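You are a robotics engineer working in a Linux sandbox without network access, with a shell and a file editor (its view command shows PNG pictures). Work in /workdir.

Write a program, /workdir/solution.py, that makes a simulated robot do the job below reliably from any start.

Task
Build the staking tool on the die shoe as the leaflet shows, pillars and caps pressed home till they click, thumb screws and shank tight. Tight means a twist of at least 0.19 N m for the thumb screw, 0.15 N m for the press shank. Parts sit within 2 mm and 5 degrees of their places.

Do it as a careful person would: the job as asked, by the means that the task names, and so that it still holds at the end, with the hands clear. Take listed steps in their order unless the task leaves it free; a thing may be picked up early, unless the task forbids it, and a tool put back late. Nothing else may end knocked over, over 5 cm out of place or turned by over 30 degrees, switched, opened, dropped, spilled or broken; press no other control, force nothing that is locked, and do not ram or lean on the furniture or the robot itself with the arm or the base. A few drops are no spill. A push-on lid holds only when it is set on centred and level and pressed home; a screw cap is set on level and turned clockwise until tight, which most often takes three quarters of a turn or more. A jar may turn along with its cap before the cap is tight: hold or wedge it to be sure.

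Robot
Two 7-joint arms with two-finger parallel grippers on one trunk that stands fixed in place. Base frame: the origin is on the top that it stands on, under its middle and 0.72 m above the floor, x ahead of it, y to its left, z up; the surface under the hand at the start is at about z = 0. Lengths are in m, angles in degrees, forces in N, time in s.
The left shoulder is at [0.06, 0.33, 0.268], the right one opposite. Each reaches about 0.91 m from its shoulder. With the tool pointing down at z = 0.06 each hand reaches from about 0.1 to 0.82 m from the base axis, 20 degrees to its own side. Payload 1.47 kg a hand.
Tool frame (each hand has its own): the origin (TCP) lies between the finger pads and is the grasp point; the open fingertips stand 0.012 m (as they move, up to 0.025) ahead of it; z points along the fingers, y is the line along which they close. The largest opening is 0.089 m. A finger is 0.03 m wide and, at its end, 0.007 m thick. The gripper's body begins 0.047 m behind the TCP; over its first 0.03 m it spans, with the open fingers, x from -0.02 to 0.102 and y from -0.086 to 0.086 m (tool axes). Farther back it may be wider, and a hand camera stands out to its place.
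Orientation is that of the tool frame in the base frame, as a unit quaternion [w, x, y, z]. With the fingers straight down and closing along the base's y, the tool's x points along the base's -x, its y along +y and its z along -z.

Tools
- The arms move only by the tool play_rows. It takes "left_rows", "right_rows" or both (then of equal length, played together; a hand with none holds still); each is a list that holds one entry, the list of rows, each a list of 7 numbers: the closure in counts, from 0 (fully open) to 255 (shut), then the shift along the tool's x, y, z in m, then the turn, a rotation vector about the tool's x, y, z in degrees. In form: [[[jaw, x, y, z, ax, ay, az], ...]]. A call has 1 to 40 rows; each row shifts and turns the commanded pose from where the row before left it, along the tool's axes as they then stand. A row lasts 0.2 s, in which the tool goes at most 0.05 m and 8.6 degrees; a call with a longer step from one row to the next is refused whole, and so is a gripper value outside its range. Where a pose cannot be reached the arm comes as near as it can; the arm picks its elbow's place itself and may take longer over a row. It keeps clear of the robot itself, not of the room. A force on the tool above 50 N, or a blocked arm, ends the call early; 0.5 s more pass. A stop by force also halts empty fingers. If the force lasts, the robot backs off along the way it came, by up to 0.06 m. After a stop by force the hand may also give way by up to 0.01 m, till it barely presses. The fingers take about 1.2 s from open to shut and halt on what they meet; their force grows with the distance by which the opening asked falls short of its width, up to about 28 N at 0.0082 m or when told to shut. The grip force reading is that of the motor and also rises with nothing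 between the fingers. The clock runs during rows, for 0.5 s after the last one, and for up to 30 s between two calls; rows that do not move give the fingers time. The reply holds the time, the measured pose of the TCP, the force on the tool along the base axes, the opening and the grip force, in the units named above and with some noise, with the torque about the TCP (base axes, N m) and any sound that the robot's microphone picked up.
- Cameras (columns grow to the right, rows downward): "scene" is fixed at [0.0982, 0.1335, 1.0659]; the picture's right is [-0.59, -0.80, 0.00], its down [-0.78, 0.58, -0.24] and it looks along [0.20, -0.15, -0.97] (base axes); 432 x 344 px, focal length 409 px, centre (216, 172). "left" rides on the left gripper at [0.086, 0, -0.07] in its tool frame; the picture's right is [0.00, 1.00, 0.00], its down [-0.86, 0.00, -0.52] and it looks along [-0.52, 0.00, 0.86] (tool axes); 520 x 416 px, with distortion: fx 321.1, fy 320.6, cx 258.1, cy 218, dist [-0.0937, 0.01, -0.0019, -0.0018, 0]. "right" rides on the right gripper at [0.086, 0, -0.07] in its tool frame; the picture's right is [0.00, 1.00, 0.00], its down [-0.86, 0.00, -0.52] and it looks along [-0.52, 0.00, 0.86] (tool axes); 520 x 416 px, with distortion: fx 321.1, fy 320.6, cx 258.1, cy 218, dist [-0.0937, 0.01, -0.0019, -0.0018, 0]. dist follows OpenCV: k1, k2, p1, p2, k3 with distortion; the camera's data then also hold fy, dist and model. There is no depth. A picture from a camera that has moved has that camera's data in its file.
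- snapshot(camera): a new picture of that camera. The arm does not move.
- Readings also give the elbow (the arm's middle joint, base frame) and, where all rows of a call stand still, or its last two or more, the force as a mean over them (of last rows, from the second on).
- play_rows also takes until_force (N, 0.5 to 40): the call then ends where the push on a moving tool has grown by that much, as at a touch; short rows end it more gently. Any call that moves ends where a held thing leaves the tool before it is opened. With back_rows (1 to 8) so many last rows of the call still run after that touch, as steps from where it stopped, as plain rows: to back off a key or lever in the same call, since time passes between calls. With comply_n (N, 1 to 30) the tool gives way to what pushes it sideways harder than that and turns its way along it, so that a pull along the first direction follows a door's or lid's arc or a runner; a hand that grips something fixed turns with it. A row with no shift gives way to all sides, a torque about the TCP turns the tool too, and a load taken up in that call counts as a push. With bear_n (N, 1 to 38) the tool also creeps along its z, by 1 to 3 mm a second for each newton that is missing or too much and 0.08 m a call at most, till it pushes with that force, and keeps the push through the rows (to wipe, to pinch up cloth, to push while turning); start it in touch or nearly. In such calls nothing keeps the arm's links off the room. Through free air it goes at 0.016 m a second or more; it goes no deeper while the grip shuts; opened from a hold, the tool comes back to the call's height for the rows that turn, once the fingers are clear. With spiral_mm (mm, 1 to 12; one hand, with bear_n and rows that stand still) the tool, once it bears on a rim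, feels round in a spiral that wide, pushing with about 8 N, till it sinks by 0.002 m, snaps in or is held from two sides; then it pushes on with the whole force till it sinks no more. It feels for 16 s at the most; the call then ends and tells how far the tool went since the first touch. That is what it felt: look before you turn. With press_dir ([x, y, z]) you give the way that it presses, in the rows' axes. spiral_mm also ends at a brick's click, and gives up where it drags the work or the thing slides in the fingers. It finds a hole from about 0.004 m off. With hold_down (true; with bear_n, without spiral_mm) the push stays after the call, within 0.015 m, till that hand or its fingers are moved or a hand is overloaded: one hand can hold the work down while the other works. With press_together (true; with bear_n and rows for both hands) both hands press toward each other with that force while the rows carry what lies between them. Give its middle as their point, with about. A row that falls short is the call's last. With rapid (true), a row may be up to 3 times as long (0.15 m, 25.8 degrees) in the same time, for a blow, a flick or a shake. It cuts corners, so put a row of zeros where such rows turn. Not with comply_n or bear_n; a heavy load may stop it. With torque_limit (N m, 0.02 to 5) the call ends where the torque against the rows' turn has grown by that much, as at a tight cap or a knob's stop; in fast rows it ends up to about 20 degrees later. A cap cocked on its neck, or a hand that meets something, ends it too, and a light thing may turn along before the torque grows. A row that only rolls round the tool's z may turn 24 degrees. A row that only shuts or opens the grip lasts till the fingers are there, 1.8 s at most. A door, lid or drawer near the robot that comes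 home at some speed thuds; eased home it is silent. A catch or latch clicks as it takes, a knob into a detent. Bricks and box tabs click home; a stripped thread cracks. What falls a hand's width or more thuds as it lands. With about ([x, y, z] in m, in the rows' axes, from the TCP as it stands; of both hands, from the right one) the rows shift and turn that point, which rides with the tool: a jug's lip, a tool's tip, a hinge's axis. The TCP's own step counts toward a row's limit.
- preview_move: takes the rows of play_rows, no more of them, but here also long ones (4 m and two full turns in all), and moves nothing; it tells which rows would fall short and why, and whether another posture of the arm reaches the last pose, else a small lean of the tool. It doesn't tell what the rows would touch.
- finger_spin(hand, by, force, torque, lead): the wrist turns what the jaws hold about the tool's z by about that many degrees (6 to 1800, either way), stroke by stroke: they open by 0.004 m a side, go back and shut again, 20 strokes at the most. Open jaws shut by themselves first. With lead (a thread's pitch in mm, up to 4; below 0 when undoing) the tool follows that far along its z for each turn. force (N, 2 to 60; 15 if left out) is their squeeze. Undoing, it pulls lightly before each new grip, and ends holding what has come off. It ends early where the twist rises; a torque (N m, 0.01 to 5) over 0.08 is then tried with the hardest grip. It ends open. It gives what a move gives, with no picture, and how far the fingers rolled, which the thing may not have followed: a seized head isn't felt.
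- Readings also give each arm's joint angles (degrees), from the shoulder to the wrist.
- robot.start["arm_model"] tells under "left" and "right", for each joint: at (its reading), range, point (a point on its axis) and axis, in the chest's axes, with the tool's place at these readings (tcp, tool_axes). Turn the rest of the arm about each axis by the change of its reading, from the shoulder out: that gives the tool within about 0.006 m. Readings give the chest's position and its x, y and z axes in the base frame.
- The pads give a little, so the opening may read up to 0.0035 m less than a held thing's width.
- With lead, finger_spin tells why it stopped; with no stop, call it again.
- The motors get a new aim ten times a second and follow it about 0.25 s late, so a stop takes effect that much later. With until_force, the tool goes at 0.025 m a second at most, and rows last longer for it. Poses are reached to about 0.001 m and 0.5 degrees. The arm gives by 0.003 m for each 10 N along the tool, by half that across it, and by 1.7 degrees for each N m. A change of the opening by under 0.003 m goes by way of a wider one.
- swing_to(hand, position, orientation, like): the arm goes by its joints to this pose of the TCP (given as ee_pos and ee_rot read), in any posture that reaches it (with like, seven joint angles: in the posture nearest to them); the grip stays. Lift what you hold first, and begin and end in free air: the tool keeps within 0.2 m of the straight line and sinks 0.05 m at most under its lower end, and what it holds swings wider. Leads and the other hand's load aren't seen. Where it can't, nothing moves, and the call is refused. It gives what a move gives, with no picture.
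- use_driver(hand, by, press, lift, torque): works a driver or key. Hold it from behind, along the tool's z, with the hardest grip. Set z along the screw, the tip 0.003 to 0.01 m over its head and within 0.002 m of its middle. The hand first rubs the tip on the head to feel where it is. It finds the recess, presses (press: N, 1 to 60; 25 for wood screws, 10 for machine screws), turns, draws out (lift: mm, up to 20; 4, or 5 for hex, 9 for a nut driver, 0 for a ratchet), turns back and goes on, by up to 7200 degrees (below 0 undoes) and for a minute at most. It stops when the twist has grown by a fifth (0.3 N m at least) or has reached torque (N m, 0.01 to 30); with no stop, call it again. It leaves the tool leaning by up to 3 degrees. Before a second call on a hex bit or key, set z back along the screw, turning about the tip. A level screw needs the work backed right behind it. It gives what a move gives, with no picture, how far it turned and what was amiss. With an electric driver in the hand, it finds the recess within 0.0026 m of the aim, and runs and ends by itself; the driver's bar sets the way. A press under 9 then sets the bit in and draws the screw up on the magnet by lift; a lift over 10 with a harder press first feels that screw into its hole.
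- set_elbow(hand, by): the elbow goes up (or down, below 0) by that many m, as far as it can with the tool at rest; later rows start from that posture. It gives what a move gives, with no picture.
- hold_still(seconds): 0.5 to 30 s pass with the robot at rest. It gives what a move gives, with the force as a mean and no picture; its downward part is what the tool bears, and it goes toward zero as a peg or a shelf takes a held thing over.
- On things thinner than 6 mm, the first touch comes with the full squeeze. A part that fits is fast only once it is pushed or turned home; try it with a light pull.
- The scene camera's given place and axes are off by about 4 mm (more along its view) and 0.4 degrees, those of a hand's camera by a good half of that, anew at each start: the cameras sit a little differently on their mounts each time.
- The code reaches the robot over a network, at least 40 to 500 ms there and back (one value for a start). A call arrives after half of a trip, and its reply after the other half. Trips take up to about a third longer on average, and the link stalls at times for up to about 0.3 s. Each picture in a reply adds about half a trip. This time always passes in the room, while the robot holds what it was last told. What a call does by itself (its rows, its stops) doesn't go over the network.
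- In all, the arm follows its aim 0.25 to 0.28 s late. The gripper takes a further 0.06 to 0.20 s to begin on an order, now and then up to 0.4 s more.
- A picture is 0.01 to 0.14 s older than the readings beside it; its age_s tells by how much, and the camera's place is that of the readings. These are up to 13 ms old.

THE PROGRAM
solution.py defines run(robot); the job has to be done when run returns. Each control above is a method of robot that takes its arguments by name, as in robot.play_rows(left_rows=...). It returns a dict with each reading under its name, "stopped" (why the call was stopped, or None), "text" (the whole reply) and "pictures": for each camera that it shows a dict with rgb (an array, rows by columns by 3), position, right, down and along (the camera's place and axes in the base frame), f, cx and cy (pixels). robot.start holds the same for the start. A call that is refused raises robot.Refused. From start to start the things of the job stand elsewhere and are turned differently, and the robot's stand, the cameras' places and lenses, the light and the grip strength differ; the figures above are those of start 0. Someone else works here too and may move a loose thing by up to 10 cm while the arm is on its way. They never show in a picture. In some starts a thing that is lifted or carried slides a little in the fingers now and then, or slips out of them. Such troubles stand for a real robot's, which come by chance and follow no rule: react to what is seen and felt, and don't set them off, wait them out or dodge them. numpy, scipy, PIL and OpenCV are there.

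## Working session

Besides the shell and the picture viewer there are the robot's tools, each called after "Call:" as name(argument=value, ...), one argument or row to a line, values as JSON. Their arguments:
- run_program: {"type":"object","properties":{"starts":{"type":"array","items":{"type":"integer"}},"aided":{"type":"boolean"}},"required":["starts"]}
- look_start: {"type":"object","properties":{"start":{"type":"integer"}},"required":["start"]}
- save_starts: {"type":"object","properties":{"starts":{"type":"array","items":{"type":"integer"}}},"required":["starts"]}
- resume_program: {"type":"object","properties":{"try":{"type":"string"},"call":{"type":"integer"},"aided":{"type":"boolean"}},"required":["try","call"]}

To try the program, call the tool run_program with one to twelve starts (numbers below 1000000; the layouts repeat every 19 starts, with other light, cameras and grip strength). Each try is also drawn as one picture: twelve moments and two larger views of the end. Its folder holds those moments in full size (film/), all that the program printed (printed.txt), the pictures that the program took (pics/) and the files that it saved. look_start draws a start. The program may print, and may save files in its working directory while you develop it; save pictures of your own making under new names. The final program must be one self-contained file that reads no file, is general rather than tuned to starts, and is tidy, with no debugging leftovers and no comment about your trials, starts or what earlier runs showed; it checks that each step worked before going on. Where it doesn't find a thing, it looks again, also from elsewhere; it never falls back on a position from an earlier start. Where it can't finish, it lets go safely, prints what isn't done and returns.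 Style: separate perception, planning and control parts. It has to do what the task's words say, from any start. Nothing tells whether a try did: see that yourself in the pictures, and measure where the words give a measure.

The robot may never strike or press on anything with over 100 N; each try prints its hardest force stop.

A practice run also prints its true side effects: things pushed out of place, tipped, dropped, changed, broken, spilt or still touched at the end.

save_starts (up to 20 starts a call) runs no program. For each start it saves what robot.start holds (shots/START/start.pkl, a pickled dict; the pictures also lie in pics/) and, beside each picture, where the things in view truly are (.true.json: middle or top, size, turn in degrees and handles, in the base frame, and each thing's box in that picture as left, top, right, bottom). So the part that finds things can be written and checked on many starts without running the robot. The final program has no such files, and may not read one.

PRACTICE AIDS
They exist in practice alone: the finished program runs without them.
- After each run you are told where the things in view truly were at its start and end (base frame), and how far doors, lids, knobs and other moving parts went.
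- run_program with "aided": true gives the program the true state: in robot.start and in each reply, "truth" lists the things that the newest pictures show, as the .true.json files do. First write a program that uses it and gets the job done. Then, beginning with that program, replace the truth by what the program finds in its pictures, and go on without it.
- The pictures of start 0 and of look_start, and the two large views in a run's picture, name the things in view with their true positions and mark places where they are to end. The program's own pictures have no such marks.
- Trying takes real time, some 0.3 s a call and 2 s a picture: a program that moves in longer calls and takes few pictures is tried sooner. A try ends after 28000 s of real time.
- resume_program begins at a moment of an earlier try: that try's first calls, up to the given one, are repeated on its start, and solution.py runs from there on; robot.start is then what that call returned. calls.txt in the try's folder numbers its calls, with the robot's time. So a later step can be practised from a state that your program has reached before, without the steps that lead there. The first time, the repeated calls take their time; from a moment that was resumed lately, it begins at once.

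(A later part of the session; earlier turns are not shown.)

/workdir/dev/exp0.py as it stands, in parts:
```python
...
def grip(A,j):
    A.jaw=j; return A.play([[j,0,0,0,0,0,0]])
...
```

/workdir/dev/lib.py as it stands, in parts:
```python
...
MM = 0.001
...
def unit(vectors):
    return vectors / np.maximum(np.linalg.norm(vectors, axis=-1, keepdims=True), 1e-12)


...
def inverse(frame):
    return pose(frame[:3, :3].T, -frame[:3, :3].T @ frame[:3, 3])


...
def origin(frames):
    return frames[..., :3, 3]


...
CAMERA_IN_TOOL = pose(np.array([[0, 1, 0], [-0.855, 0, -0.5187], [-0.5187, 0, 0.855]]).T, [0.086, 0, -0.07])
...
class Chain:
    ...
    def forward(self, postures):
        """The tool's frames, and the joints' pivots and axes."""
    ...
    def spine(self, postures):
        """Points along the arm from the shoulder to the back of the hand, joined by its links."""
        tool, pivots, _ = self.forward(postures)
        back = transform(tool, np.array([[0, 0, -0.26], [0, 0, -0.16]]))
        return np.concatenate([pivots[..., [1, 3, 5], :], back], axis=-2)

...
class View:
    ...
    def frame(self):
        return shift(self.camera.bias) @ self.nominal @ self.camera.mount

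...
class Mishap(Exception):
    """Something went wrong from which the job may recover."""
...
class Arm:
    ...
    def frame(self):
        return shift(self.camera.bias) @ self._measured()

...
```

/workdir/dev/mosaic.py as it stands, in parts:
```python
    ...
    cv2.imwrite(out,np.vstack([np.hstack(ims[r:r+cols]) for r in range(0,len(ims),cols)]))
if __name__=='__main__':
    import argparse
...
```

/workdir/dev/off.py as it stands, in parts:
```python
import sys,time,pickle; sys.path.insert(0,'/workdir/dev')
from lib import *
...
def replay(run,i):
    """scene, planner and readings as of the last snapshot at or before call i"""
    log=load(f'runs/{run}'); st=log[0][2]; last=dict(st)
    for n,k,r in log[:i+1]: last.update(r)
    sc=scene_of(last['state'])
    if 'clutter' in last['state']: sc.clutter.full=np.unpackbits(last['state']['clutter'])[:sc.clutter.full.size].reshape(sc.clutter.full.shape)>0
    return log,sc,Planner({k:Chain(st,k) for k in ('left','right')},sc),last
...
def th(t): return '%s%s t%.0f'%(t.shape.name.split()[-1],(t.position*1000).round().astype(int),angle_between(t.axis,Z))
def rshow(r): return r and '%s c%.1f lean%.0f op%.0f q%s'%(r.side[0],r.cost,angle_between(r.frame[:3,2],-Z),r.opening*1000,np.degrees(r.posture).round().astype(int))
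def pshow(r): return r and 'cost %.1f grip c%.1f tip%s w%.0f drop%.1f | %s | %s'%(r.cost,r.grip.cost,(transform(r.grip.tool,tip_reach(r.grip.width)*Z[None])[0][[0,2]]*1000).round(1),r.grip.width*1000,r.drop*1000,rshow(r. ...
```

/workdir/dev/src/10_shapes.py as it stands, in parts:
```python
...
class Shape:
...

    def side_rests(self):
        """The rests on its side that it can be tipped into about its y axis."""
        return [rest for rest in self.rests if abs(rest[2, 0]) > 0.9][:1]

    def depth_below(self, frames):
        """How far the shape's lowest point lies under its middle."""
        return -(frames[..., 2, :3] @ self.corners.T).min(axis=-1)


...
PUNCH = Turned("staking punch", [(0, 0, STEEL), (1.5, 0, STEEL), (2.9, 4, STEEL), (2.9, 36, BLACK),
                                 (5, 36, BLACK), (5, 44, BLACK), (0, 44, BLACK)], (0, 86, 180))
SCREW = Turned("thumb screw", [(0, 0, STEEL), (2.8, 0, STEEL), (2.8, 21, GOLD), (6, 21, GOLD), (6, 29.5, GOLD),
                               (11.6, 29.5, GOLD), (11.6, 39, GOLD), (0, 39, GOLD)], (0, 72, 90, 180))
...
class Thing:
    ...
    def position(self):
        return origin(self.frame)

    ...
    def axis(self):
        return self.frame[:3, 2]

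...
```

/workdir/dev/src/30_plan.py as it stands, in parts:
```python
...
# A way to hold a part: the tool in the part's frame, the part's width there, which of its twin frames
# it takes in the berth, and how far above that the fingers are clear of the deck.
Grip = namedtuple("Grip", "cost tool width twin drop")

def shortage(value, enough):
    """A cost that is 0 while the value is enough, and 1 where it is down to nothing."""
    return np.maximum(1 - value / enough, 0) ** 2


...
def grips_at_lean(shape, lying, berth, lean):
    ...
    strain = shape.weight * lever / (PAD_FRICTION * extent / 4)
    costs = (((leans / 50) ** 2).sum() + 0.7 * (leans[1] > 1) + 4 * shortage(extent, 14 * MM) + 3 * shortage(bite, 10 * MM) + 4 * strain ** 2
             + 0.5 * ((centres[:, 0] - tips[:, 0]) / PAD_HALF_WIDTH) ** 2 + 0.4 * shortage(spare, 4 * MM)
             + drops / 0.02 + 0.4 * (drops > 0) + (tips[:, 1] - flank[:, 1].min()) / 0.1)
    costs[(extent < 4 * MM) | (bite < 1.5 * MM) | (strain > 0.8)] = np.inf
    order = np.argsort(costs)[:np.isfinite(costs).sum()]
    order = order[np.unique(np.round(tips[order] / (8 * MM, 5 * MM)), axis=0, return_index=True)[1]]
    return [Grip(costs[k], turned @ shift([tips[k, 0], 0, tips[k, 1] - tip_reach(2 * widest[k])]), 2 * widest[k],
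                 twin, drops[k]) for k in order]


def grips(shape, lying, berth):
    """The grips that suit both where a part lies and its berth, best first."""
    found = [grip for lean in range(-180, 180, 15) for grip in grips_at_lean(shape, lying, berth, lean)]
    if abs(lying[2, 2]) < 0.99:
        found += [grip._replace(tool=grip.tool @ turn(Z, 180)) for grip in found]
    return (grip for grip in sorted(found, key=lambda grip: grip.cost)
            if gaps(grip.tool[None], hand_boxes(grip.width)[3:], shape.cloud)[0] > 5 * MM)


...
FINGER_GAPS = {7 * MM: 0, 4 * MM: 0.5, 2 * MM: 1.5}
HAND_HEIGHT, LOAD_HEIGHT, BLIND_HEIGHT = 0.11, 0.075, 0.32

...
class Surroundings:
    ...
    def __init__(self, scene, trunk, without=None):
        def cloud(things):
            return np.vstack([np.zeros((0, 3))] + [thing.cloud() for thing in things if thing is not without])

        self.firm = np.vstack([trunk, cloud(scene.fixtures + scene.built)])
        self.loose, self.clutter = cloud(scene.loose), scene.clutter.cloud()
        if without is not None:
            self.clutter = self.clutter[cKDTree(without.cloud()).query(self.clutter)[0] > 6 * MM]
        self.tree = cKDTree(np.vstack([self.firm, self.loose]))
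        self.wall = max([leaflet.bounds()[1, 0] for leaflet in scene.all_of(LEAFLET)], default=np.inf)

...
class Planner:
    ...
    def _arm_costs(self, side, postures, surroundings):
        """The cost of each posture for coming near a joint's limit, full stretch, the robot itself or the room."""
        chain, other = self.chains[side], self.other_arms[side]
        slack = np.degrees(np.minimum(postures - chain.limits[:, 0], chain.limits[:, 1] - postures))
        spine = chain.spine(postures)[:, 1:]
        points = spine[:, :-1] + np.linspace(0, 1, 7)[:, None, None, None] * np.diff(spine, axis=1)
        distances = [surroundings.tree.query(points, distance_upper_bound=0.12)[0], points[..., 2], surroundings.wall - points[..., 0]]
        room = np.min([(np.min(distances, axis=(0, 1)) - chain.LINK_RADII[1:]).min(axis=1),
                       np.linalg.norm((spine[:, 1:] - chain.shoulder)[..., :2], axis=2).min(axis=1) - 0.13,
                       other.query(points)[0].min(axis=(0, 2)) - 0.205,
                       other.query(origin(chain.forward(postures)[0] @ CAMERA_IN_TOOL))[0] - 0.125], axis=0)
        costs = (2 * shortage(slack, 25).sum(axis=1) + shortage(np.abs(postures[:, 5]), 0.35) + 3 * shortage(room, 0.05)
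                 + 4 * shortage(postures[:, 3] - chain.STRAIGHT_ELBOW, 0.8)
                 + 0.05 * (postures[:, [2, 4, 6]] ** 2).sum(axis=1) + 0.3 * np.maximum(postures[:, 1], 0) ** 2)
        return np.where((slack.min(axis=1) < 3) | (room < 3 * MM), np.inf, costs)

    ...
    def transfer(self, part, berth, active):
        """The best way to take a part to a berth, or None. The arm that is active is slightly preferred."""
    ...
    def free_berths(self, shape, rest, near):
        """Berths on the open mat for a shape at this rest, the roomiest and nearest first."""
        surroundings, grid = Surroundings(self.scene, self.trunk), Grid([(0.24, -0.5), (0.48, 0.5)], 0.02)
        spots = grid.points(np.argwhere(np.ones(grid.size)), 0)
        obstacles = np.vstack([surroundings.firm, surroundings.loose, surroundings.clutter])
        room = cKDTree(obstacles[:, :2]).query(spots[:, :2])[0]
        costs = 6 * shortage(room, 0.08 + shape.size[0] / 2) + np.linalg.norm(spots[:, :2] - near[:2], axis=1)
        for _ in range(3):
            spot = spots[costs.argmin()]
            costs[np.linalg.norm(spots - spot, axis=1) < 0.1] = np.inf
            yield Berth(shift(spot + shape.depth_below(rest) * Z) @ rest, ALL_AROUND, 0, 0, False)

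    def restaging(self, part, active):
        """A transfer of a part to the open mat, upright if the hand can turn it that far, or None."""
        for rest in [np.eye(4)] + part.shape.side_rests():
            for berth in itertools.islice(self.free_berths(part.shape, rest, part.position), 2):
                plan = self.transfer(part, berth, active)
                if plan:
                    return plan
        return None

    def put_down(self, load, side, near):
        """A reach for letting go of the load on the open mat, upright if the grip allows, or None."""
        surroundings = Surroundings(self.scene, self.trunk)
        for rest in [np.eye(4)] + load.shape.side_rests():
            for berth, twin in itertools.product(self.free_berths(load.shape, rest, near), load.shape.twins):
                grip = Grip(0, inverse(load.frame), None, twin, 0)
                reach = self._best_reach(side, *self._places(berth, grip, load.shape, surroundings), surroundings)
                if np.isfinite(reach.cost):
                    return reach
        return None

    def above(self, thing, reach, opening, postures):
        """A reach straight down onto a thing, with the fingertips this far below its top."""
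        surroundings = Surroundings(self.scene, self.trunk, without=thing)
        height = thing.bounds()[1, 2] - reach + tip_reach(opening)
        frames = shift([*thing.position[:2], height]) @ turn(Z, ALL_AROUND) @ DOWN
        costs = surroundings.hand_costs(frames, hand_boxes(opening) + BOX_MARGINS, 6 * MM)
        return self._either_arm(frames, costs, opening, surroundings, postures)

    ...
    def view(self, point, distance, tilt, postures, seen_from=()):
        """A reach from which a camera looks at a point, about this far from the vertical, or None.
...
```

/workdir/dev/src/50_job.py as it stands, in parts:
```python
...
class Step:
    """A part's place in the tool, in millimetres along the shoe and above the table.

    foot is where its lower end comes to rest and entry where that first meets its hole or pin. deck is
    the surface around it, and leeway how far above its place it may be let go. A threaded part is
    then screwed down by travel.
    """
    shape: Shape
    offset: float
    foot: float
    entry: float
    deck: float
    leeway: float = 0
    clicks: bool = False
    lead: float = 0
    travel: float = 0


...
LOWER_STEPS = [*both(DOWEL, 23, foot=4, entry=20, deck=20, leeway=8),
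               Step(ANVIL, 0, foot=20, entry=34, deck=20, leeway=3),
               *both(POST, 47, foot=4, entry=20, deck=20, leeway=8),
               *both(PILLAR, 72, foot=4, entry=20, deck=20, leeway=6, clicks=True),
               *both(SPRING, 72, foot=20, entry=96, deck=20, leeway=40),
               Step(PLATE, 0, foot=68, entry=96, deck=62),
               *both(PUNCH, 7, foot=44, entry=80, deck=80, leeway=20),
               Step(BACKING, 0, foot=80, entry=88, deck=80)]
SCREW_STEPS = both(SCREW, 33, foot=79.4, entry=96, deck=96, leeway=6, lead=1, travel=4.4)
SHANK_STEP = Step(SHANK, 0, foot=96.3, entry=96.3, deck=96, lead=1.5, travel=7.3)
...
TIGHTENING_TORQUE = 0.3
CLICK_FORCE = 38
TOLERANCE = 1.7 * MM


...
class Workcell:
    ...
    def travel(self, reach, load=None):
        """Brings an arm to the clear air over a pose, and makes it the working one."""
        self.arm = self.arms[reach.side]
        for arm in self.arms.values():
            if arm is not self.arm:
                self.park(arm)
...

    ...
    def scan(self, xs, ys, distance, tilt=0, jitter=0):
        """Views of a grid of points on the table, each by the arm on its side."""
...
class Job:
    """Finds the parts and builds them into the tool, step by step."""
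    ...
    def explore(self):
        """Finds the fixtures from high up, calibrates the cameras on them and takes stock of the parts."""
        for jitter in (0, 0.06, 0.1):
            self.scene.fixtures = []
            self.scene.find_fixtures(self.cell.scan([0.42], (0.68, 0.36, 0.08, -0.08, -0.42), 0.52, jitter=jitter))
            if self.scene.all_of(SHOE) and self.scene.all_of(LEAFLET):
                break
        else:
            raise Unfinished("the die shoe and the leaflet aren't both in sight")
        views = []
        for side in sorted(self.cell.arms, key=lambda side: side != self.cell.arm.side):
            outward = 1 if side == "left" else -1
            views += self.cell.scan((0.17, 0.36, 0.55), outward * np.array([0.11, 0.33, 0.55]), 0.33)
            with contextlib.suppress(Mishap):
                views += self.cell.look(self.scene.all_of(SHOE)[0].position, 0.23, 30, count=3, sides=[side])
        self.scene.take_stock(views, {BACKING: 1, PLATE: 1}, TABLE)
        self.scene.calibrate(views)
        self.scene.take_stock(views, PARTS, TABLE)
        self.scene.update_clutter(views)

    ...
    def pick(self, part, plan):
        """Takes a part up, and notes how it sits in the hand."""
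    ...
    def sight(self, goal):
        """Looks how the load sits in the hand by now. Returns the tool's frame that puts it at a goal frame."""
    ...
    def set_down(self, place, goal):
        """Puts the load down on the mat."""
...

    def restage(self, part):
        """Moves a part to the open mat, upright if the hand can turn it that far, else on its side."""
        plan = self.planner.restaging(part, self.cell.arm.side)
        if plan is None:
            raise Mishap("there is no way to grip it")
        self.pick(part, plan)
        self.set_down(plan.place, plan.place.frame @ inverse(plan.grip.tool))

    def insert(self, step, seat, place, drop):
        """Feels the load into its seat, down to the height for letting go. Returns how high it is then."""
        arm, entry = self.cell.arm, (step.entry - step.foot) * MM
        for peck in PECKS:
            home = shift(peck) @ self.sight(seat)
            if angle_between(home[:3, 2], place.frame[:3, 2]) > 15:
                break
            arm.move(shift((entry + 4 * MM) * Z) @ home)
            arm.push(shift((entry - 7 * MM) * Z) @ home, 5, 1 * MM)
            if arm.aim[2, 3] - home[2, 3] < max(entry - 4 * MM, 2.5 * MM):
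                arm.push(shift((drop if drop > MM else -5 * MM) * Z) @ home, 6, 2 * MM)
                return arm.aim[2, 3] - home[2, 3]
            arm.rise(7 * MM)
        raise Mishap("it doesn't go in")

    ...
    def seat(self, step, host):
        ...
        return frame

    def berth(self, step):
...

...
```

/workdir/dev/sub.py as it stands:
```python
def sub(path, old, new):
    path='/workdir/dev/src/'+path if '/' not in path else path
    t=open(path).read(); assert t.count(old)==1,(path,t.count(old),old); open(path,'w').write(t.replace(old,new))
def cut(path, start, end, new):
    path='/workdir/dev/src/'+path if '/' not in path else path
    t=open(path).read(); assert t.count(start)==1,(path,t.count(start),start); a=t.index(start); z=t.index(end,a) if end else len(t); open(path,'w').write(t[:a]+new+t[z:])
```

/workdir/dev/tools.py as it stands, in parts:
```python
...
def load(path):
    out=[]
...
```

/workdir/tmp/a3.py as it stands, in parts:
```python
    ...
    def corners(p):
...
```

```bash
cd /workdir; export OMP_NUM_THREADS=1 OPENBLAS_NUM_THREADS=1
python - <<'E'
import sys; sys.path.insert(0,'dev')
from sub import *
sub('30_plan.py','default=np.inf)','default=BLIND_REACH)')
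sub('30_plan.py','HAND_HEIGHT, LOAD_HEIGHT, BLIND_HEIGHT = 0.11, 0.075, 0.32','HAND_HEIGHT, LOAD_HEIGHT = 0.11, 0.075\nBLIND_HEIGHT, BLIND_REACH = 0.32, 0.56')
sub('50_job.py','self.cell.scan([0.42],','self.cell.scan([0.4],')
cut('30_plan.py','        spine = chain.spine(postures)[:, 1:]','        costs = (2 * shortage(slack','''        spine, eye = chain.spine(postures), origin(chain.forward(postures)[0] @ CAMERA_IN_TOOL)
        points = np.linspace(spine[:, :-1], spine[:, 1:], 7)
        upper_arm, points = points[:, :, 0], points[:, :, 1:]
        distances = [surroundings.tree.query(points, distance_upper_bound=0.12)[0], points[..., 2], surroundings.wall - points[..., 0]]
        room = np.min([(np.min(distances, axis=(0, 1)) - chain.LINK_RADII[1:]).min(axis=1),
                       (other.query(points)[0].min(axis=0) - [0.185, 0.165, 0.16]).min(axis=1),
                       other.query(eye)[0] - 0.125, np.linalg.norm(upper_arm - eye, axis=2).min(axis=0) - 0.11], axis=0)
''')
sub('30_plan.py','''# it takes in the berth, and how far above that the fingers are clear of the deck.
Grip = namedtuple("Grip", "cost tool width twin drop")''','''# it takes in the berth, how far above that the fingers are clear of the deck, and the length in touch.
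Grip = namedtuple("Grip", "cost tool width twin drop extent")''')
sub('30_plan.py','twin, drops[k]) for k in order]','twin, drops[k], extent[k]) for k in order]')
sub('30_plan.py','None, twin, 0)','None, twin, 0, None)')
sub('30_plan.py','''def grips(shape, lying, berth):''','''def blindness(shape, berth, grip):
    """A cost for a part that swivels easily in a grip, and would do so along the camera's line of sight."""
    eye = origin(berth.frame @ grip.twin @ grip.tool @ CAMERA_IN_TOOL)
    steepness = unit(eye - origin(berth.frame) + shape.size[2] / 2 * Z)[2] ** 2
    return 0.1 * shape.size[2] / grip.extent * (1 - steepness) / (steepness + 0.1)


def grips(shape, lying, berth):''')
sub('30_plan.py','''    return (grip for grip in sorted(found''','''    if berth.deck:
        found = [grip._replace(cost=grip.cost + blindness(shape, berth, grip)) for grip in found]
    return (grip for grip in sorted(found''')
sub('30_plan.py','ALL_AROUND, 0, 0, False)','ALL_AROUND, 0, 10 * MM, False)')
cut('10_shapes.py','    def side_rests','    def depth_below','''    def staging_rests(self):
        """How to set it down: upright if its foot is broad enough, or tipped onto its side about its y axis."""
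        foot = self.corners[self.corners[:, 2] < self.corners[:, 2].min() + 0.1 * MM]
        return [np.eye(4)] * bool(np.ptp(foot[:, 0]) > 4 * MM) + [rest for rest in self.rests if abs(rest[2, 0]) > 0.9][:1]

''')
cut('30_plan.py','    def restaging(self','    def put_down','''    def restaging(self, part, active):
        """A transfer of a part to the open mat, upright unless that is much harder, or None."""
        plans = []
        for number, rest in enumerate(part.shape.staging_rests()):
            berths = itertools.islice(self.free_berths(part.shape, rest, part.position), 2)
            plan = next(filter(None, (self.transfer(part, berth, active) for berth in berths)), None)
            plans += [plan._replace(cost=plan.cost + 6 * number)] if plan else []
        return min(plans, key=lambda plan: plan.cost, default=None)

''')
sub('30_plan.py','for rest in [np.eye(4)] + load.shape.side_rests():','for rest in load.shape.staging_rests():')
# job
cut('50_job.py','    def restage(self','    def insert','''    def restage(self, part, direct):
        """Moves a part to the open mat if there is no direct transfer, or only an awkward one. Returns whether it did."""
        if direct and direct.pick.cost < AWKWARD:
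            return False
        plan = self.planner.restaging(part, self.cell.arm.side)
        if direct and (plan is None or plan.pick.cost > direct.pick.cost - 2):
            return False
        if plan is None:
            raise Mishap("there is no way to grip it")
        self.pick(part, plan)
        self.set_down(plan.place, plan.place.frame @ inverse(plan.grip.tool))
        return True

''')
sub('50_job.py','''            if plan is None:
                self.restage(part)
''','''            if self.restage(part, plan):
''')
sub('50_job.py','CLICK_FORCE = 38\n','CLICK_FORCE = 38\nAWKWARD = 4\n')
sub('50_job.py','''    leeway: float = 0
''','''    leeway: float = 0
    touch: float = 5
''')
sub('50_job.py','''its place it may be let go. A threaded part is
    then screwed down by travel.''','''its place it may be let go. touch is the force
    with which to feel for the entry. A threaded part is then screwed down by travel.''')
sub('50_job.py','deck=80, leeway=20)','deck=80, leeway=20, touch=2.5)')
sub('50_job.py','deck=96, leeway=6,','deck=96, leeway=6, touch=3.5,')
sub('50_job.py','@ home, 5, 1 * MM)','@ home, step.touch, step.touch / 5 * MM)')
E
python dev/build.py
cat > tmp/a14.py <<'E'
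import sys; sys.path.insert(0,'/workdir/dev')
from off import *
class J: pass
def go(run,i,shape,step,near):
    log,sc,P,last=replay(run,i); j=J(); j.scene=sc; j.seat=lambda *a: Job.seat(j,*a)
    part=min([t for t in sc.loose if t.shape is shape],key=lambda t:np.linalg.norm(t.position[:2]-near)); t=time.time()
    print(run,th(part)); print('  D',pshow(P.transfer(part,Job.berth(j,step),'left'))); print('  R',pshow(P.restaging(part,'left')),'%.0fs'%(time.time()-t))
    return sc,P,part
if __name__=='__main__':
  k=sys.argv[1]
  if k=='a':
    go('014_start2',425,PUNCH,LOWER_STEPS[11],(.129,.251)); go('014_start12',520,PUNCH,LOWER_STEPS[11],(.153,.324)); go('014_start4',449,PUNCH,LOWER_STEPS[10],(.358,.19))
  else:
    go('014_start10',643,SCREW,SCREW_STEPS[0],(.257,.124)); go('014_start4',900,PUNCH,LOWER_STEPS[10],(.285,.084))
    log,sc,P,last=replay('014_start3',444); print(rshow(P.above(sc.built[-1],0,0.021,{k:P.parks[k].posture for k in P.parks})))
    sc.fixtures=[];sc.built=[];sc.loose=[];sc.clutter.full[:]=0
    for y in (.68,.36,.08): r=P.view(np.array([.4,y,0]),.52,0,{'left':P.parks['left'].posture}); print(rshow(r),origin(r.frame),origin(r.frame@CAMERA_IN_TOOL),(r.frame@CAMERA_IN_TOOL)[:3,2])
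E
(python tmp/a14.py a > tmp/o1.txt 2>&1 & python tmp/a14.py b > tmp/o2.txt 2>&1; wait); cat tmp/o1.txt tmp/o2.txt | sed -E 's/ +/ /g; s/\[ /[/g'
```

```text
014_start2 punch[128 250 4] t86
 D cost 9.0 grip c6.6 tip[2.3 10.6] w10 drop20.0 | r c0.7 lean26 op24 q[72 37 2 103 36 45 67] | r c1.5 lean60 op24 q[84 19 -1 127 -66 69 144]
 R cost 5.7 grip c4.4 tip[2.7 8.5] w10 drop1.7 | r c0.8 lean26 op24 q[72 37 2 103 36 45 67] | r c0.3 lean26 op24 q[31 27 2 118 40 41 60] 7s
014_start12 punch[153 324 4] t86
 D None
 R None 12s
014_start4 punch[358 189 4] t86
 D cost 11.8 grip c6.7 tip[-1.6 14.1] w10 drop20.0 | r c3.2 lean11 op14 q[55 44 1 87 12 54 58] | r c1.7 lean75 op24 q[96 25 -1 129 -79 78 154]
 R cost 4.2 grip c3.3 tip[-0.2 -10.4] w6 drop2.1 | l c0.8 lean11 op18 q[24 4 0 149 5 37 11] | l c0.1 lean11 op24 q[39 19 0 127 -2 45 -5] 5s
014_start10 screw[257 124 20] t180
 D None
 R cost 15.5 grip c5.3 tip[4.1 -15.5] w6 drop10.0 | r c3.5 lean75 op37 q[98 43 -2 111 -70 81 154] | r c0.5 lean33 op37 q[32 20 2 132 64 34 53] 10s
014_start4 punch[508 20 22] t0
 D None
 R None 75s
r c1.9 lean0 op21 q[74 29 0 101 0 50 -16]
l c0.9 lean15 op89 q[-44 3 0 84 15 96 -103] [0.44 0.61 0.41] [0.47 0.55 0.5 ] [-0.14 0.24 -0.96]
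l c0.9 lean15 op89 q[-2 -23 0 113 13 84 -63] [0.44 0.29 0.41] [0.47 0.23 0.5 ] [-0.14 0.24 -0.96]
l c0.9 lean15 op89 q[37 -7 0 99 6 74 -23] [0.44 0.01 0.41] [0.47 -0.05 0.5 ] [-0.14 0.24 -0.96]
```

```bash
cd /workdir; wc -l dev/src/*; cat dev/src/30_plan*
```

```text
    99 dev/src/00_head.py
   288 dev/src/10_shapes.py
   104 dev/src/15_body.py
   444 dev/src/20_vision.py
   165 dev/src/25_scene.py
   355 dev/src/30_plan.py
   152 dev/src/40_control.py
   476 dev/src/50_job.py
  2083 total



# ==================================================================================================
# Planning: grips
# ==================================================================================================

PAD_FRICTION = 12.0
ALL_AROUND = np.arange(0, 360, 15)
ROLLS = np.add.outer([0, 180], [0, -5, 5, -10, 10, -18, 18, -30, 30]).ravel()

# Where a part is to go: its frame, the turns about the vertical that are as good, the height of the
# surface around it, from how far above it may be let go, and whether it has to be held along its axis.
Berth = namedtuple("Berth", "frame yaws deck leeway axial")

# A way to hold a part: the tool in the part's frame, the part's width there, which of its twin frames
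# it takes in the berth, how far above that the fingers are clear of the deck, and the length in touch.
Grip = namedtuple("Grip", "cost tool width twin drop extent")


def shortage(value, enough):
    """A cost that is 0 while the value is enough, and 1 where it is down to nothing."""
    return np.maximum(1 - value / enough, 0) ** 2


def pinch_frames(part):
    """The part's frame, spun in each way that leaves it alike and its y axis about level. Most level first."""
    if isinstance(part.shape, Block):
        frames = part.frame @ part.shape.twins[:2]
    else:
        level = np.degrees(np.arctan2(part.frame[2, 1], part.frame[2, 0])) if abs(part.axis[2]) < 0.9999 else 0
        frames = part.frame @ turn(Z, level + (ALL_AROUND if abs(part.axis[2]) > 0.9 else ROLLS))
    return frames[np.abs(frames[:, 2, 1]) < 0.55]


def grips_at_lean(shape, lying, berth, lean):
    """Grips with the tool turned this far from the part's axis, for the part lying in the given frame."""
    turned = turn(Y, lean) @ DOWN
    twin = min(shape.twins, key=lambda twin: (berth.frame @ twin @ turned)[2, 2].round(3))
    stands = np.array([lying, berth.frame @ twin])
    leans = np.degrees(np.arccos(np.clip(-(stands @ turned)[:, 2, 2], -1, 1)))
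    if leans.max() > 95 or (berth.axial and leans[1] > 1):
        return []
    axes = turned[np.ix_([0, 2], [0, 2])]
    flank, halves = shape.flank[:, :2] @ axes, shape.flank[:, 2]
    offsets = [0] if berth.axial else np.arange(-30, 31, 2) * MM
    depths = np.arange(max(flank[:, 1].min(), -45 * MM), min(flank[:, 1].max(), 20 * MM) + 8 * MM, 0.7 * MM)
    tips = np.array(list(itertools.product(offsets, depths)))
    corners = np.array([[tips[:, 0] + side * 15 * MM, 0 * tips[:, 0], tips[:, 1]] for side in (-1, 1)]).swapaxes(1, 2)
    floors = lying[2, 3] - shape.depth_below(lying), berth.deck
    spare = [transform(stand @ turned, corners)[..., 2].min(axis=0) - floor for stand, floor in zip(stands, floors)]
    drops = np.maximum(2.5 * MM - spare[1], 0)
    keep = (spare[0] > 0.4 * MM) & (drops <= berth.leeway + MM)
    tips, spare, drops = tips[keep], spare[0][keep], np.minimum(drops[keep], berth.leeway)

    behind = tips[:, 1:] - flank[:, 1]
    inside = np.minimum(PAD_HALF_WIDTH - np.abs(flank[:, 0] - tips[:, :1]), np.minimum(behind, PAD_LENGTH - behind))
    widest = ((inside > -2 * MM) * halves).max(axis=1, initial=0)
    touch = (inside > 0) & (halves > widest[:, None] - 0.6 * MM)
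    shares = touch / np.maximum(touch.sum(axis=1, keepdims=True), 1)
    centres, bite = shares @ flank, (inside * touch).max(axis=1, initial=0)
    extent = np.sqrt(12 * np.maximum(shares @ (flank ** 2).sum(axis=1) - (centres ** 2).sum(axis=1), 1e-12))
    levels = (stands @ turned)[:, 2, [2, 0]] * [1, -1]
    lever = np.abs((shape.balance @ axes - centres) @ levels.T).max(axis=1)
    strain = shape.weight * lever / (PAD_FRICTION * extent / 4)
    costs = (((leans / 50) ** 2).sum() + 0.7 * (leans[1] > 1) + 4 * shortage(extent, 14 * MM) + 3 * shortage(bite, 10 * MM) + 4 * strain ** 2
             + 0.5 * ((centres[:, 0] - tips[:, 0]) / PAD_HALF_WIDTH) ** 2 + 0.4 * shortage(spare, 4 * MM)
             + drops / 0.02 + 0.4 * (drops > 0) + (tips[:, 1] - flank[:, 1].min()) / 0.1)
    costs[(extent < 4 * MM) | (bite < 1.5 * MM) | (strain > 0.8)] = np.inf
    order = np.argsort(costs)[:np.isfinite(costs).sum()]
    order = order[np.unique(np.round(tips[order] / (8 * MM, 5 * MM)), axis=0, return_index=True)[1]]
    return [Grip(costs[k], turned @ shift([tips[k, 0], 0, tips[k, 1] - tip_reach(2 * widest[k])]), 2 * widest[k],
                 twin, drops[k], extent[k]) for k in order]


def blindness(shape, berth, grip):
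    """A cost for a part that swivels easily in a grip, and would do so along the camera's line of sight."""
    eye = origin(berth.frame @ grip.twin @ grip.tool @ CAMERA_IN_TOOL)
    steepness = unit(eye - origin(berth.frame) + shape.size[2] / 2 * Z)[2] ** 2
    return 0.1 * shape.size[2] / grip.extent * (1 - steepness) / (steepness + 0.1)


def grips(shape, lying, berth):
    """The grips that suit both where a part lies and its berth, best first."""
    found = [grip for lean in range(-180, 180, 15) for grip in grips_at_lean(shape, lying, berth, lean)]
    if abs(lying[2, 2]) < 0.99:
        found += [grip._replace(tool=grip.tool @ turn(Z, 180)) for grip in found]
    if berth.deck:
        found = [grip._replace(cost=grip.cost + blindness(shape, berth, grip)) for grip in found]
    return (grip for grip in sorted(found, key=lambda grip: grip.cost)
            if gaps(grip.tool[None], hand_boxes(grip.width)[3:], shape.cloud)[0] > 5 * MM)


# ==================================================================================================
# Planning: poses and paths
# ==================================================================================================

FAR = 0.03
BOX_MARGINS = np.array([0, 1, 2, 5, 5, 5, 6, 6])[:, None, None] * np.array([[-MM], [MM]])
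FINGER_GAPS = {7 * MM: 0, 4 * MM: 0.5, 2 * MM: 1.5}
HAND_HEIGHT, LOAD_HEIGHT = 0.11, 0.075
BLIND_HEIGHT, BLIND_REACH = 0.32, 0.56

Reach = namedtuple("Reach", "cost side frame posture opening")
Transfer = namedtuple("Transfer", "cost pick place grip drop")


def gaps(frames, boxes, points):
    """For each frame, how far the points stay from the boxes and their mirror images, up to FAR."""
    extremes = transform(frames, hand_corners(boxes).reshape(-1, 3)).reshape(-1, 3)
    points = points[((points > extremes.min(axis=0) - FAR) & (points < extremes.max(axis=0) + FAR)).all(axis=1)]
    x, y, z = np.moveaxis(np.float32((points - origin(frames)[:, None]) @ frames[:, :3, :3]), 2, 0).copy()
    y = np.abs(y)
    least = np.full(len(frames), FAR)
    for (x0, y0, z0), (x1, y1, z1) in np.float32(boxes):
        beyond = functools.reduce(np.maximum, (x0 - x, x - x1, y0 - y, y - y1, z0 - z, z - z1))
        least = np.minimum(least, beyond.min(axis=1, initial=FAR))
    return least


def lowest(frames, boxes):
    return transform(frames, hand_corners(boxes).reshape(-1, 3))[..., 2].min(axis=-1)


class Surroundings:
    """What there is to keep clear of: firm things, loose parts, clutter, the table and the wall."""

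    def __init__(self, scene, trunk, without=None):
        def cloud(things):
            return np.vstack([np.zeros((0, 3))] + [thing.cloud() for thing in things if thing is not without])

        self.firm = np.vstack([trunk, cloud(scene.fixtures + scene.built)])
        self.loose, self.clutter = cloud(scene.loose), scene.clutter.cloud()
        if without is not None:
            self.clutter = self.clutter[cKDTree(without.cloud()).query(self.clutter)[0] > 6 * MM]
        self.tree = cKDTree(np.vstack([self.firm, self.loose]))
        self.wall = max([leaflet.bounds()[1, 0] for leaflet in scene.all_of(LEAFLET)], default=BLIND_REACH)

    def hand_costs(self, frames, boxes, enough):
        """The cost of having the hand at each frame, which is nil where it has enough room."""
        corners = transform(frames, hand_corners(boxes).reshape(-1, 3))
        costs = np.full(len(frames), np.inf)
        inside = np.flatnonzero((corners[..., 2] > 0.2 * MM).all(axis=1) & (corners[..., 0] < self.wall).all(axis=1))
        if len(inside):
            firm, loose, clutter = (gaps(frames[inside], boxes, points) for points in (self.firm, self.loose, self.clutter))
            costs[inside] = (2 * shortage(firm, enough) + 3 * shortage(loose, enough) + 2 * shortage(clutter, enough)
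                             + np.where(firm < 0.3 * MM, np.inf, 0) + 4 * (loose < 0))
        return costs


class Planner:
    """Chooses arms, poses and paths."""

    def __init__(self, chains, scene):
        self.chains, self.scene = chains, scene
        self.trunk = np.vstack([solid.cloud(7 * MM) for solid in trunk_solids(chain.shoulder for chain in chains.values())])
        self.parks = {side: self._beside_shoulder(side, (0.2, 0.45, 0.08), 150) for side in chains}
        self.readies = {side: self._beside_shoulder(side, (0.36, 0, 0.05), 150) for side in chains}
        self.other_arms = {side: cKDTree(self._parked_axis(other)) for side, other in itertools.permutations(chains)}
        self.failed = []

    def _beside_shoulder(self, side, offset, yaw):
        chain = self.chains[side]
        outward = np.sign(chain.shoulder[1])
        frame = shift(chain.shoulder + np.multiply(offset, [1, outward, 1])) @ turn(Z, yaw * outward) @ DOWN
        return Reach(0, side, frame, chain.solve(frame[None], chain.upright(frame[None]))[0][0], FULL_OPENING)

    def _parked_axis(self, side):
        """Points along the middle of a parked arm, from the table on."""
        spine = self.chains[side].spine(self.parks[side].posture)
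        return np.linspace(np.vstack([spine[0] * [1, 1, 0], spine[:-1]]), spine, 12).reshape(-1, 3)

    def _arm_costs(self, side, postures, surroundings):
        """The cost of each posture for coming near a joint's limit, full stretch, the robot itself or the room."""
        chain, other = self.chains[side], self.other_arms[side]
        slack = np.degrees(np.minimum(postures - chain.limits[:, 0], chain.limits[:, 1] - postures))
        spine, eye = chain.spine(postures), origin(chain.forward(postures)[0] @ CAMERA_IN_TOOL)
        points = np.linspace(spine[:, :-1], spine[:, 1:], 7)
        upper_arm, points = points[:, :, 0], points[:, :, 1:]
        distances = [surroundings.tree.query(points, distance_upper_bound=0.12)[0], points[..., 2], surroundings.wall - points[..., 0]]
        room = np.min([(np.min(distances, axis=(0, 1)) - chain.LINK_RADII[1:]).min(axis=1),
                       (other.query(points)[0].min(axis=0) - [0.185, 0.165, 0.16]).min(axis=1),
                       other.query(eye)[0] - 0.125, np.linalg.norm(upper_arm - eye, axis=2).min(axis=0) - 0.11], axis=0)
        costs = (2 * shortage(slack, 25).sum(axis=1) + shortage(np.abs(postures[:, 5]), 0.35) + 3 * shortage(room, 0.05)
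                 + 4 * shortage(postures[:, 3] - chain.STRAIGHT_ELBOW, 0.8)
                 + 0.05 * (postures[:, [2, 4, 6]] ** 2).sum(axis=1) + 0.3 * np.maximum(postures[:, 1], 0) ** 2)
        return np.where((slack.min(axis=1) < 3) | (room < 3 * MM), np.inf, costs)

    def _best_reach(self, side, frames, costs, openings, surroundings, start=None):
        """The cheapest of these frames for an arm, with its way from a start posture counted, if any."""
        keep = np.argsort(costs)[:min(np.isfinite(costs).sum(), 48)]
        if not len(keep):
            return Reach(np.inf, side, None, None, None)
        frames, chain = frames[keep], self.chains[side]
        postures, solved = chain.solve(frames, chain.upright(frames))
        costs = np.where(solved, costs[keep] + self._arm_costs(side, postures, surroundings), np.inf)
        if start is not None:
            costs += 0.15 * np.abs(postures - start).max(axis=1)
        for failed in self.failed:
            if failed.side == side:
                alike = np.abs(frames - failed.frame)[:, :3] < [0.3, 0.3, 0.3, 0.03]
                costs += 3 * alike.all(axis=(1, 2)) + alike[..., 3].all(axis=1)
        best = costs.argmin()
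        return Reach(costs[best], side, frames[best], postures[best], openings[keep[best]])

    @staticmethod
    def _finger_costs(frames, width, surroundings):
        """The cost of standing at each frame with the fingers open about this width, and that opening."""
        costs, openings = np.full(len(frames), np.inf), np.zeros(len(frames))
        for gap, penalty in FINGER_GAPS.items():
            if costs.min() > penalty + 0.3:
                boxes = hand_boxes(width + 2 * gap) + BOX_MARGINS
                boxes[0, 0, 1], boxes[0, 1, 2] = width / 2, tip_reach(width)
                trial = penalty + surroundings.hand_costs(frames, boxes, 6 * MM)
                costs, openings = np.minimum(trial, costs), np.where(trial < costs, width + 2 * gap, openings)
        return costs, openings

    def _places(self, berth, grip, shape, surroundings):
        """The tool's frames for letting go in the berth, their costs and openings, and their heights above it."""
        drops = np.unique(np.minimum(grip.drop + np.array([0, 5, 10]) * MM, berth.leeway))
        yaws, drops = np.array(list(itertools.product(berth.yaws, drops))).T
        frames = shift(origin(berth.frame) + np.outer(drops, Z)) @ turn(Z, yaws) @ pose(berth.frame[:3, :3]) @ grip.twin @ grip.tool
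        costs, openings = self._finger_costs(frames, shape.size[1], surroundings)
        return frames, costs + (drops - grip.drop) / 0.01, openings

    def transfer(self, part, berth, active):
        """The best way to take a part to a berth, or None. The arm that is active is slightly preferred."""
        surroundings, pinches = Surroundings(self.scene, self.trunk, without=part), pinch_frames(part)
        best = Transfer(np.inf, None, None, None, None)
        for grip in itertools.islice(grips(part.shape, pinches[0], berth), 200) if len(pinches) else ():
            if grip.cost + 0.8 > best.cost:
                break
            self.scene.keep_alive()
            picks = pinches @ grip.tool
            costs, openings = self._finger_costs(picks, part.shape.size[1], surroundings)
            costs += 4 * picks[:, 2, 1] ** 2
            if grip.cost + costs.min() + 0.3 > best.cost or np.isinf(costs.min()):
                continue
            places = self._places(berth, grip, part.shape, surroundings)
            for side in self.chains:
                pick = self._best_reach(side, picks, costs, openings, surroundings)
                if grip.cost + pick.cost + places[1].min() < best.cost:
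                    place = self._best_reach(side, *places, surroundings, start=pick.posture)
                    cost = grip.cost + pick.cost + place.cost + 0.2 * (side != active)
                    if cost < best.cost and self.route(pick, place, Thing(part.shape, inverse(grip.tool))):
                        drop = (place.frame @ inverse(grip.tool))[2, 3] - berth.frame[2, 3]
                        best = Transfer(cost, pick, place, grip, drop)
        return best if best.pick else None

    def free_berths(self, shape, rest, near):
        """Berths on the open mat for a shape at this rest, the roomiest and nearest first."""
        surroundings, grid = Surroundings(self.scene, self.trunk), Grid([(0.24, -0.5), (0.48, 0.5)], 0.02)
        spots = grid.points(np.argwhere(np.ones(grid.size)), 0)
        obstacles = np.vstack([surroundings.firm, surroundings.loose, surroundings.clutter])
        room = cKDTree(obstacles[:, :2]).query(spots[:, :2])[0]
        costs = 6 * shortage(room, 0.08 + shape.size[0] / 2) + np.linalg.norm(spots[:, :2] - near[:2], axis=1)
        for _ in range(3):
            spot = spots[costs.argmin()]
            costs[np.linalg.norm(spots - spot, axis=1) < 0.1] = np.inf
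            yield Berth(shift(spot + shape.depth_below(rest) * Z) @ rest, ALL_AROUND, 0, 10 * MM, False)

    def restaging(self, part, active):
        """A transfer of a part to the open mat, upright unless that is much harder, or None."""
        plans = []
        for number, rest in enumerate(part.shape.staging_rests()):
            berths = itertools.islice(self.free_berths(part.shape, rest, part.position), 2)
            plan = next(filter(None, (self.transfer(part, berth, active) for berth in berths)), None)
            plans += [plan._replace(cost=plan.cost + 6 * number)] if plan else []
        return min(plans, key=lambda plan: plan.cost, default=None)

    def put_down(self, load, side, near):
        """A reach for letting go of the load on the open mat, upright if the grip allows, or None."""
        surroundings = Surroundings(self.scene, self.trunk)
        for rest in load.shape.staging_rests():
            for berth, twin in itertools.product(self.free_berths(load.shape, rest, near), load.shape.twins):
                grip = Grip(0, inverse(load.frame), None, twin, 0, None)
                reach = self._best_reach(side, *self._places(berth, grip, load.shape, surroundings), surroundings)
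                if np.isfinite(reach.cost):
                    return reach
        return None

    def above(self, thing, reach, opening, postures):
        """A reach straight down onto a thing, with the fingertips this far below its top."""
        surroundings = Surroundings(self.scene, self.trunk, without=thing)
        height = thing.bounds()[1, 2] - reach + tip_reach(opening)
        frames = shift([*thing.position[:2], height]) @ turn(Z, ALL_AROUND) @ DOWN
        costs = surroundings.hand_costs(frames, hand_boxes(opening) + BOX_MARGINS, 6 * MM)
        return self._either_arm(frames, costs, opening, surroundings, postures)

    def _either_arm(self, frames, costs, opening, surroundings, postures):
        reaches = [self._best_reach(side, frames, costs, np.full(len(frames), opening), surroundings, posture)
                   for side, posture in postures.items()]
        best = min(reaches, key=lambda reach: reach.cost)
        return best if np.isfinite(best.cost) else None

    def view(self, point, distance, tilt, postures, seen_from=()):
        """A reach from which a camera looks at a point, about this far from the vertical, or None.

        postures holds the arms that may be used. Directions from which it was seen already are avoided.
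        """
        surroundings = Surroundings(self.scene, self.trunk)
        yaws, leans, distances = np.array(list(itertools.product(
            ALL_AROUND[::2], (-15, 0, 15, 31, 46), (distance, distance + 0.07)))).T
        cameras = shift(point) @ turn(Z, yaws) @ turn(Y, -leans) @ DOWN @ pose(CAMERA_IN_TOOL[:3, :3]) @ shift(np.outer(-distances, Z))
        frames, sights = cameras @ inverse(CAMERA_IN_TOOL), -cameras[:, :3, 2]
        boxes = hand_boxes(FULL_OPENING) + BOX_MARGINS
        rays = point + np.multiply.outer(np.arange(0.04, distance, 0.008), sights)
        hidden = (surroundings.tree.query(rays, distance_upper_bound=0.012)[0] < 0.012).any(axis=0)
        costs = (((np.degrees(np.arccos(sights[:, 2].clip(-1, 1))) - tilt) / 20) ** 2 + 12 * (distances - distance) + 3 * hidden
                 + sum(3 * shortage(np.linalg.norm(sights - unit(eye - point), axis=1), 0.9) for eye in seen_from))
        costs[lowest(frames, boxes) < HAND_HEIGHT - 0.01] = np.inf
        costs += surroundings.hand_costs(frames, boxes, 0.02)
        return self._either_arm(frames, costs, FULL_OPENING, surroundings, postures)

    def route(self, start, goal, load=None):
        """Reaches through which to swing from above one pose to above another, or None.

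        load is the thing in the hand, placed in the tool's frame.
        """
        surroundings = Surroundings(self.scene, self.trunk)
        direct = self._leg(start, goal, load, surroundings)
        if direct:
            return direct
        out = self._leg(start, self.readies[start.side]._replace(opening=goal.opening), load, surroundings)
        onward = out and self._leg(out[-1], goal, load, surroundings)
        return onward and out + onward

    def _leg(self, start, goal, load, surroundings):
        """The best way that keeps close to a straight swing by the joints. It may begin in a tight spot."""
        chain = self.chains[start.side]
        boxes = hand_boxes(goal.opening) + BOX_MARGINS
        floor = BLIND_HEIGHT if not self.scene.fixtures else LOAD_HEIGHT if load else HAND_HEIGHT
        if load:
            boxes = np.concatenate([boxes, [load.bounds()]])
        hops = np.ceil((np.abs(goal.posture - start.posture) / np.radians([50] * 6 + [130])).max())
        best, least = None, np.inf
        for rise, tuck in sorted(itertools.product(np.arange(0, 0.26, 0.025), (0, 0.08, 0.16)), key=sum):
            if 8 * (rise + tuck) >= least:
                break
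            keys = np.linspace(start.posture, goal.posture, 1 + int(max(hops, 3 if tuck else 1)))
            frames = chain.forward(keys)[0]
            frames[0], frames[-1] = start.frame, goal.frame
            frames[1:-1, :2, 3] -= tuck * unit(frames[1:-1, :2, 3] - chain.shoulder[:2])
            frames[:, 2, 3] += np.maximum(floor + rise - lowest(frames, boxes), 0)
            keys, solved = chain.solve(frames, keys)
            path = np.concatenate([np.linspace(a, b, 2 + int(np.abs(b - a).max() / 0.05)) for a, b in zip(keys, keys[1:])])
            tools = chain.forward(path)[0]
            if not solved.all() or lowest(tools, boxes).min() < floor - 0.015:
                continue
            strains = self._arm_costs(start.side, path, surroundings)
            cost = (8 * (rise + tuck) + 4 * surroundings.hand_costs(tools, boxes, 0.018).max()
                    + 0.3 * strains[np.isfinite(strains[:6]).argmax():].max())
            if cost < least:
                best, least = [goal._replace(frame=frame, posture=key) for frame, key in zip(frames, keys)], cost
        return best
```

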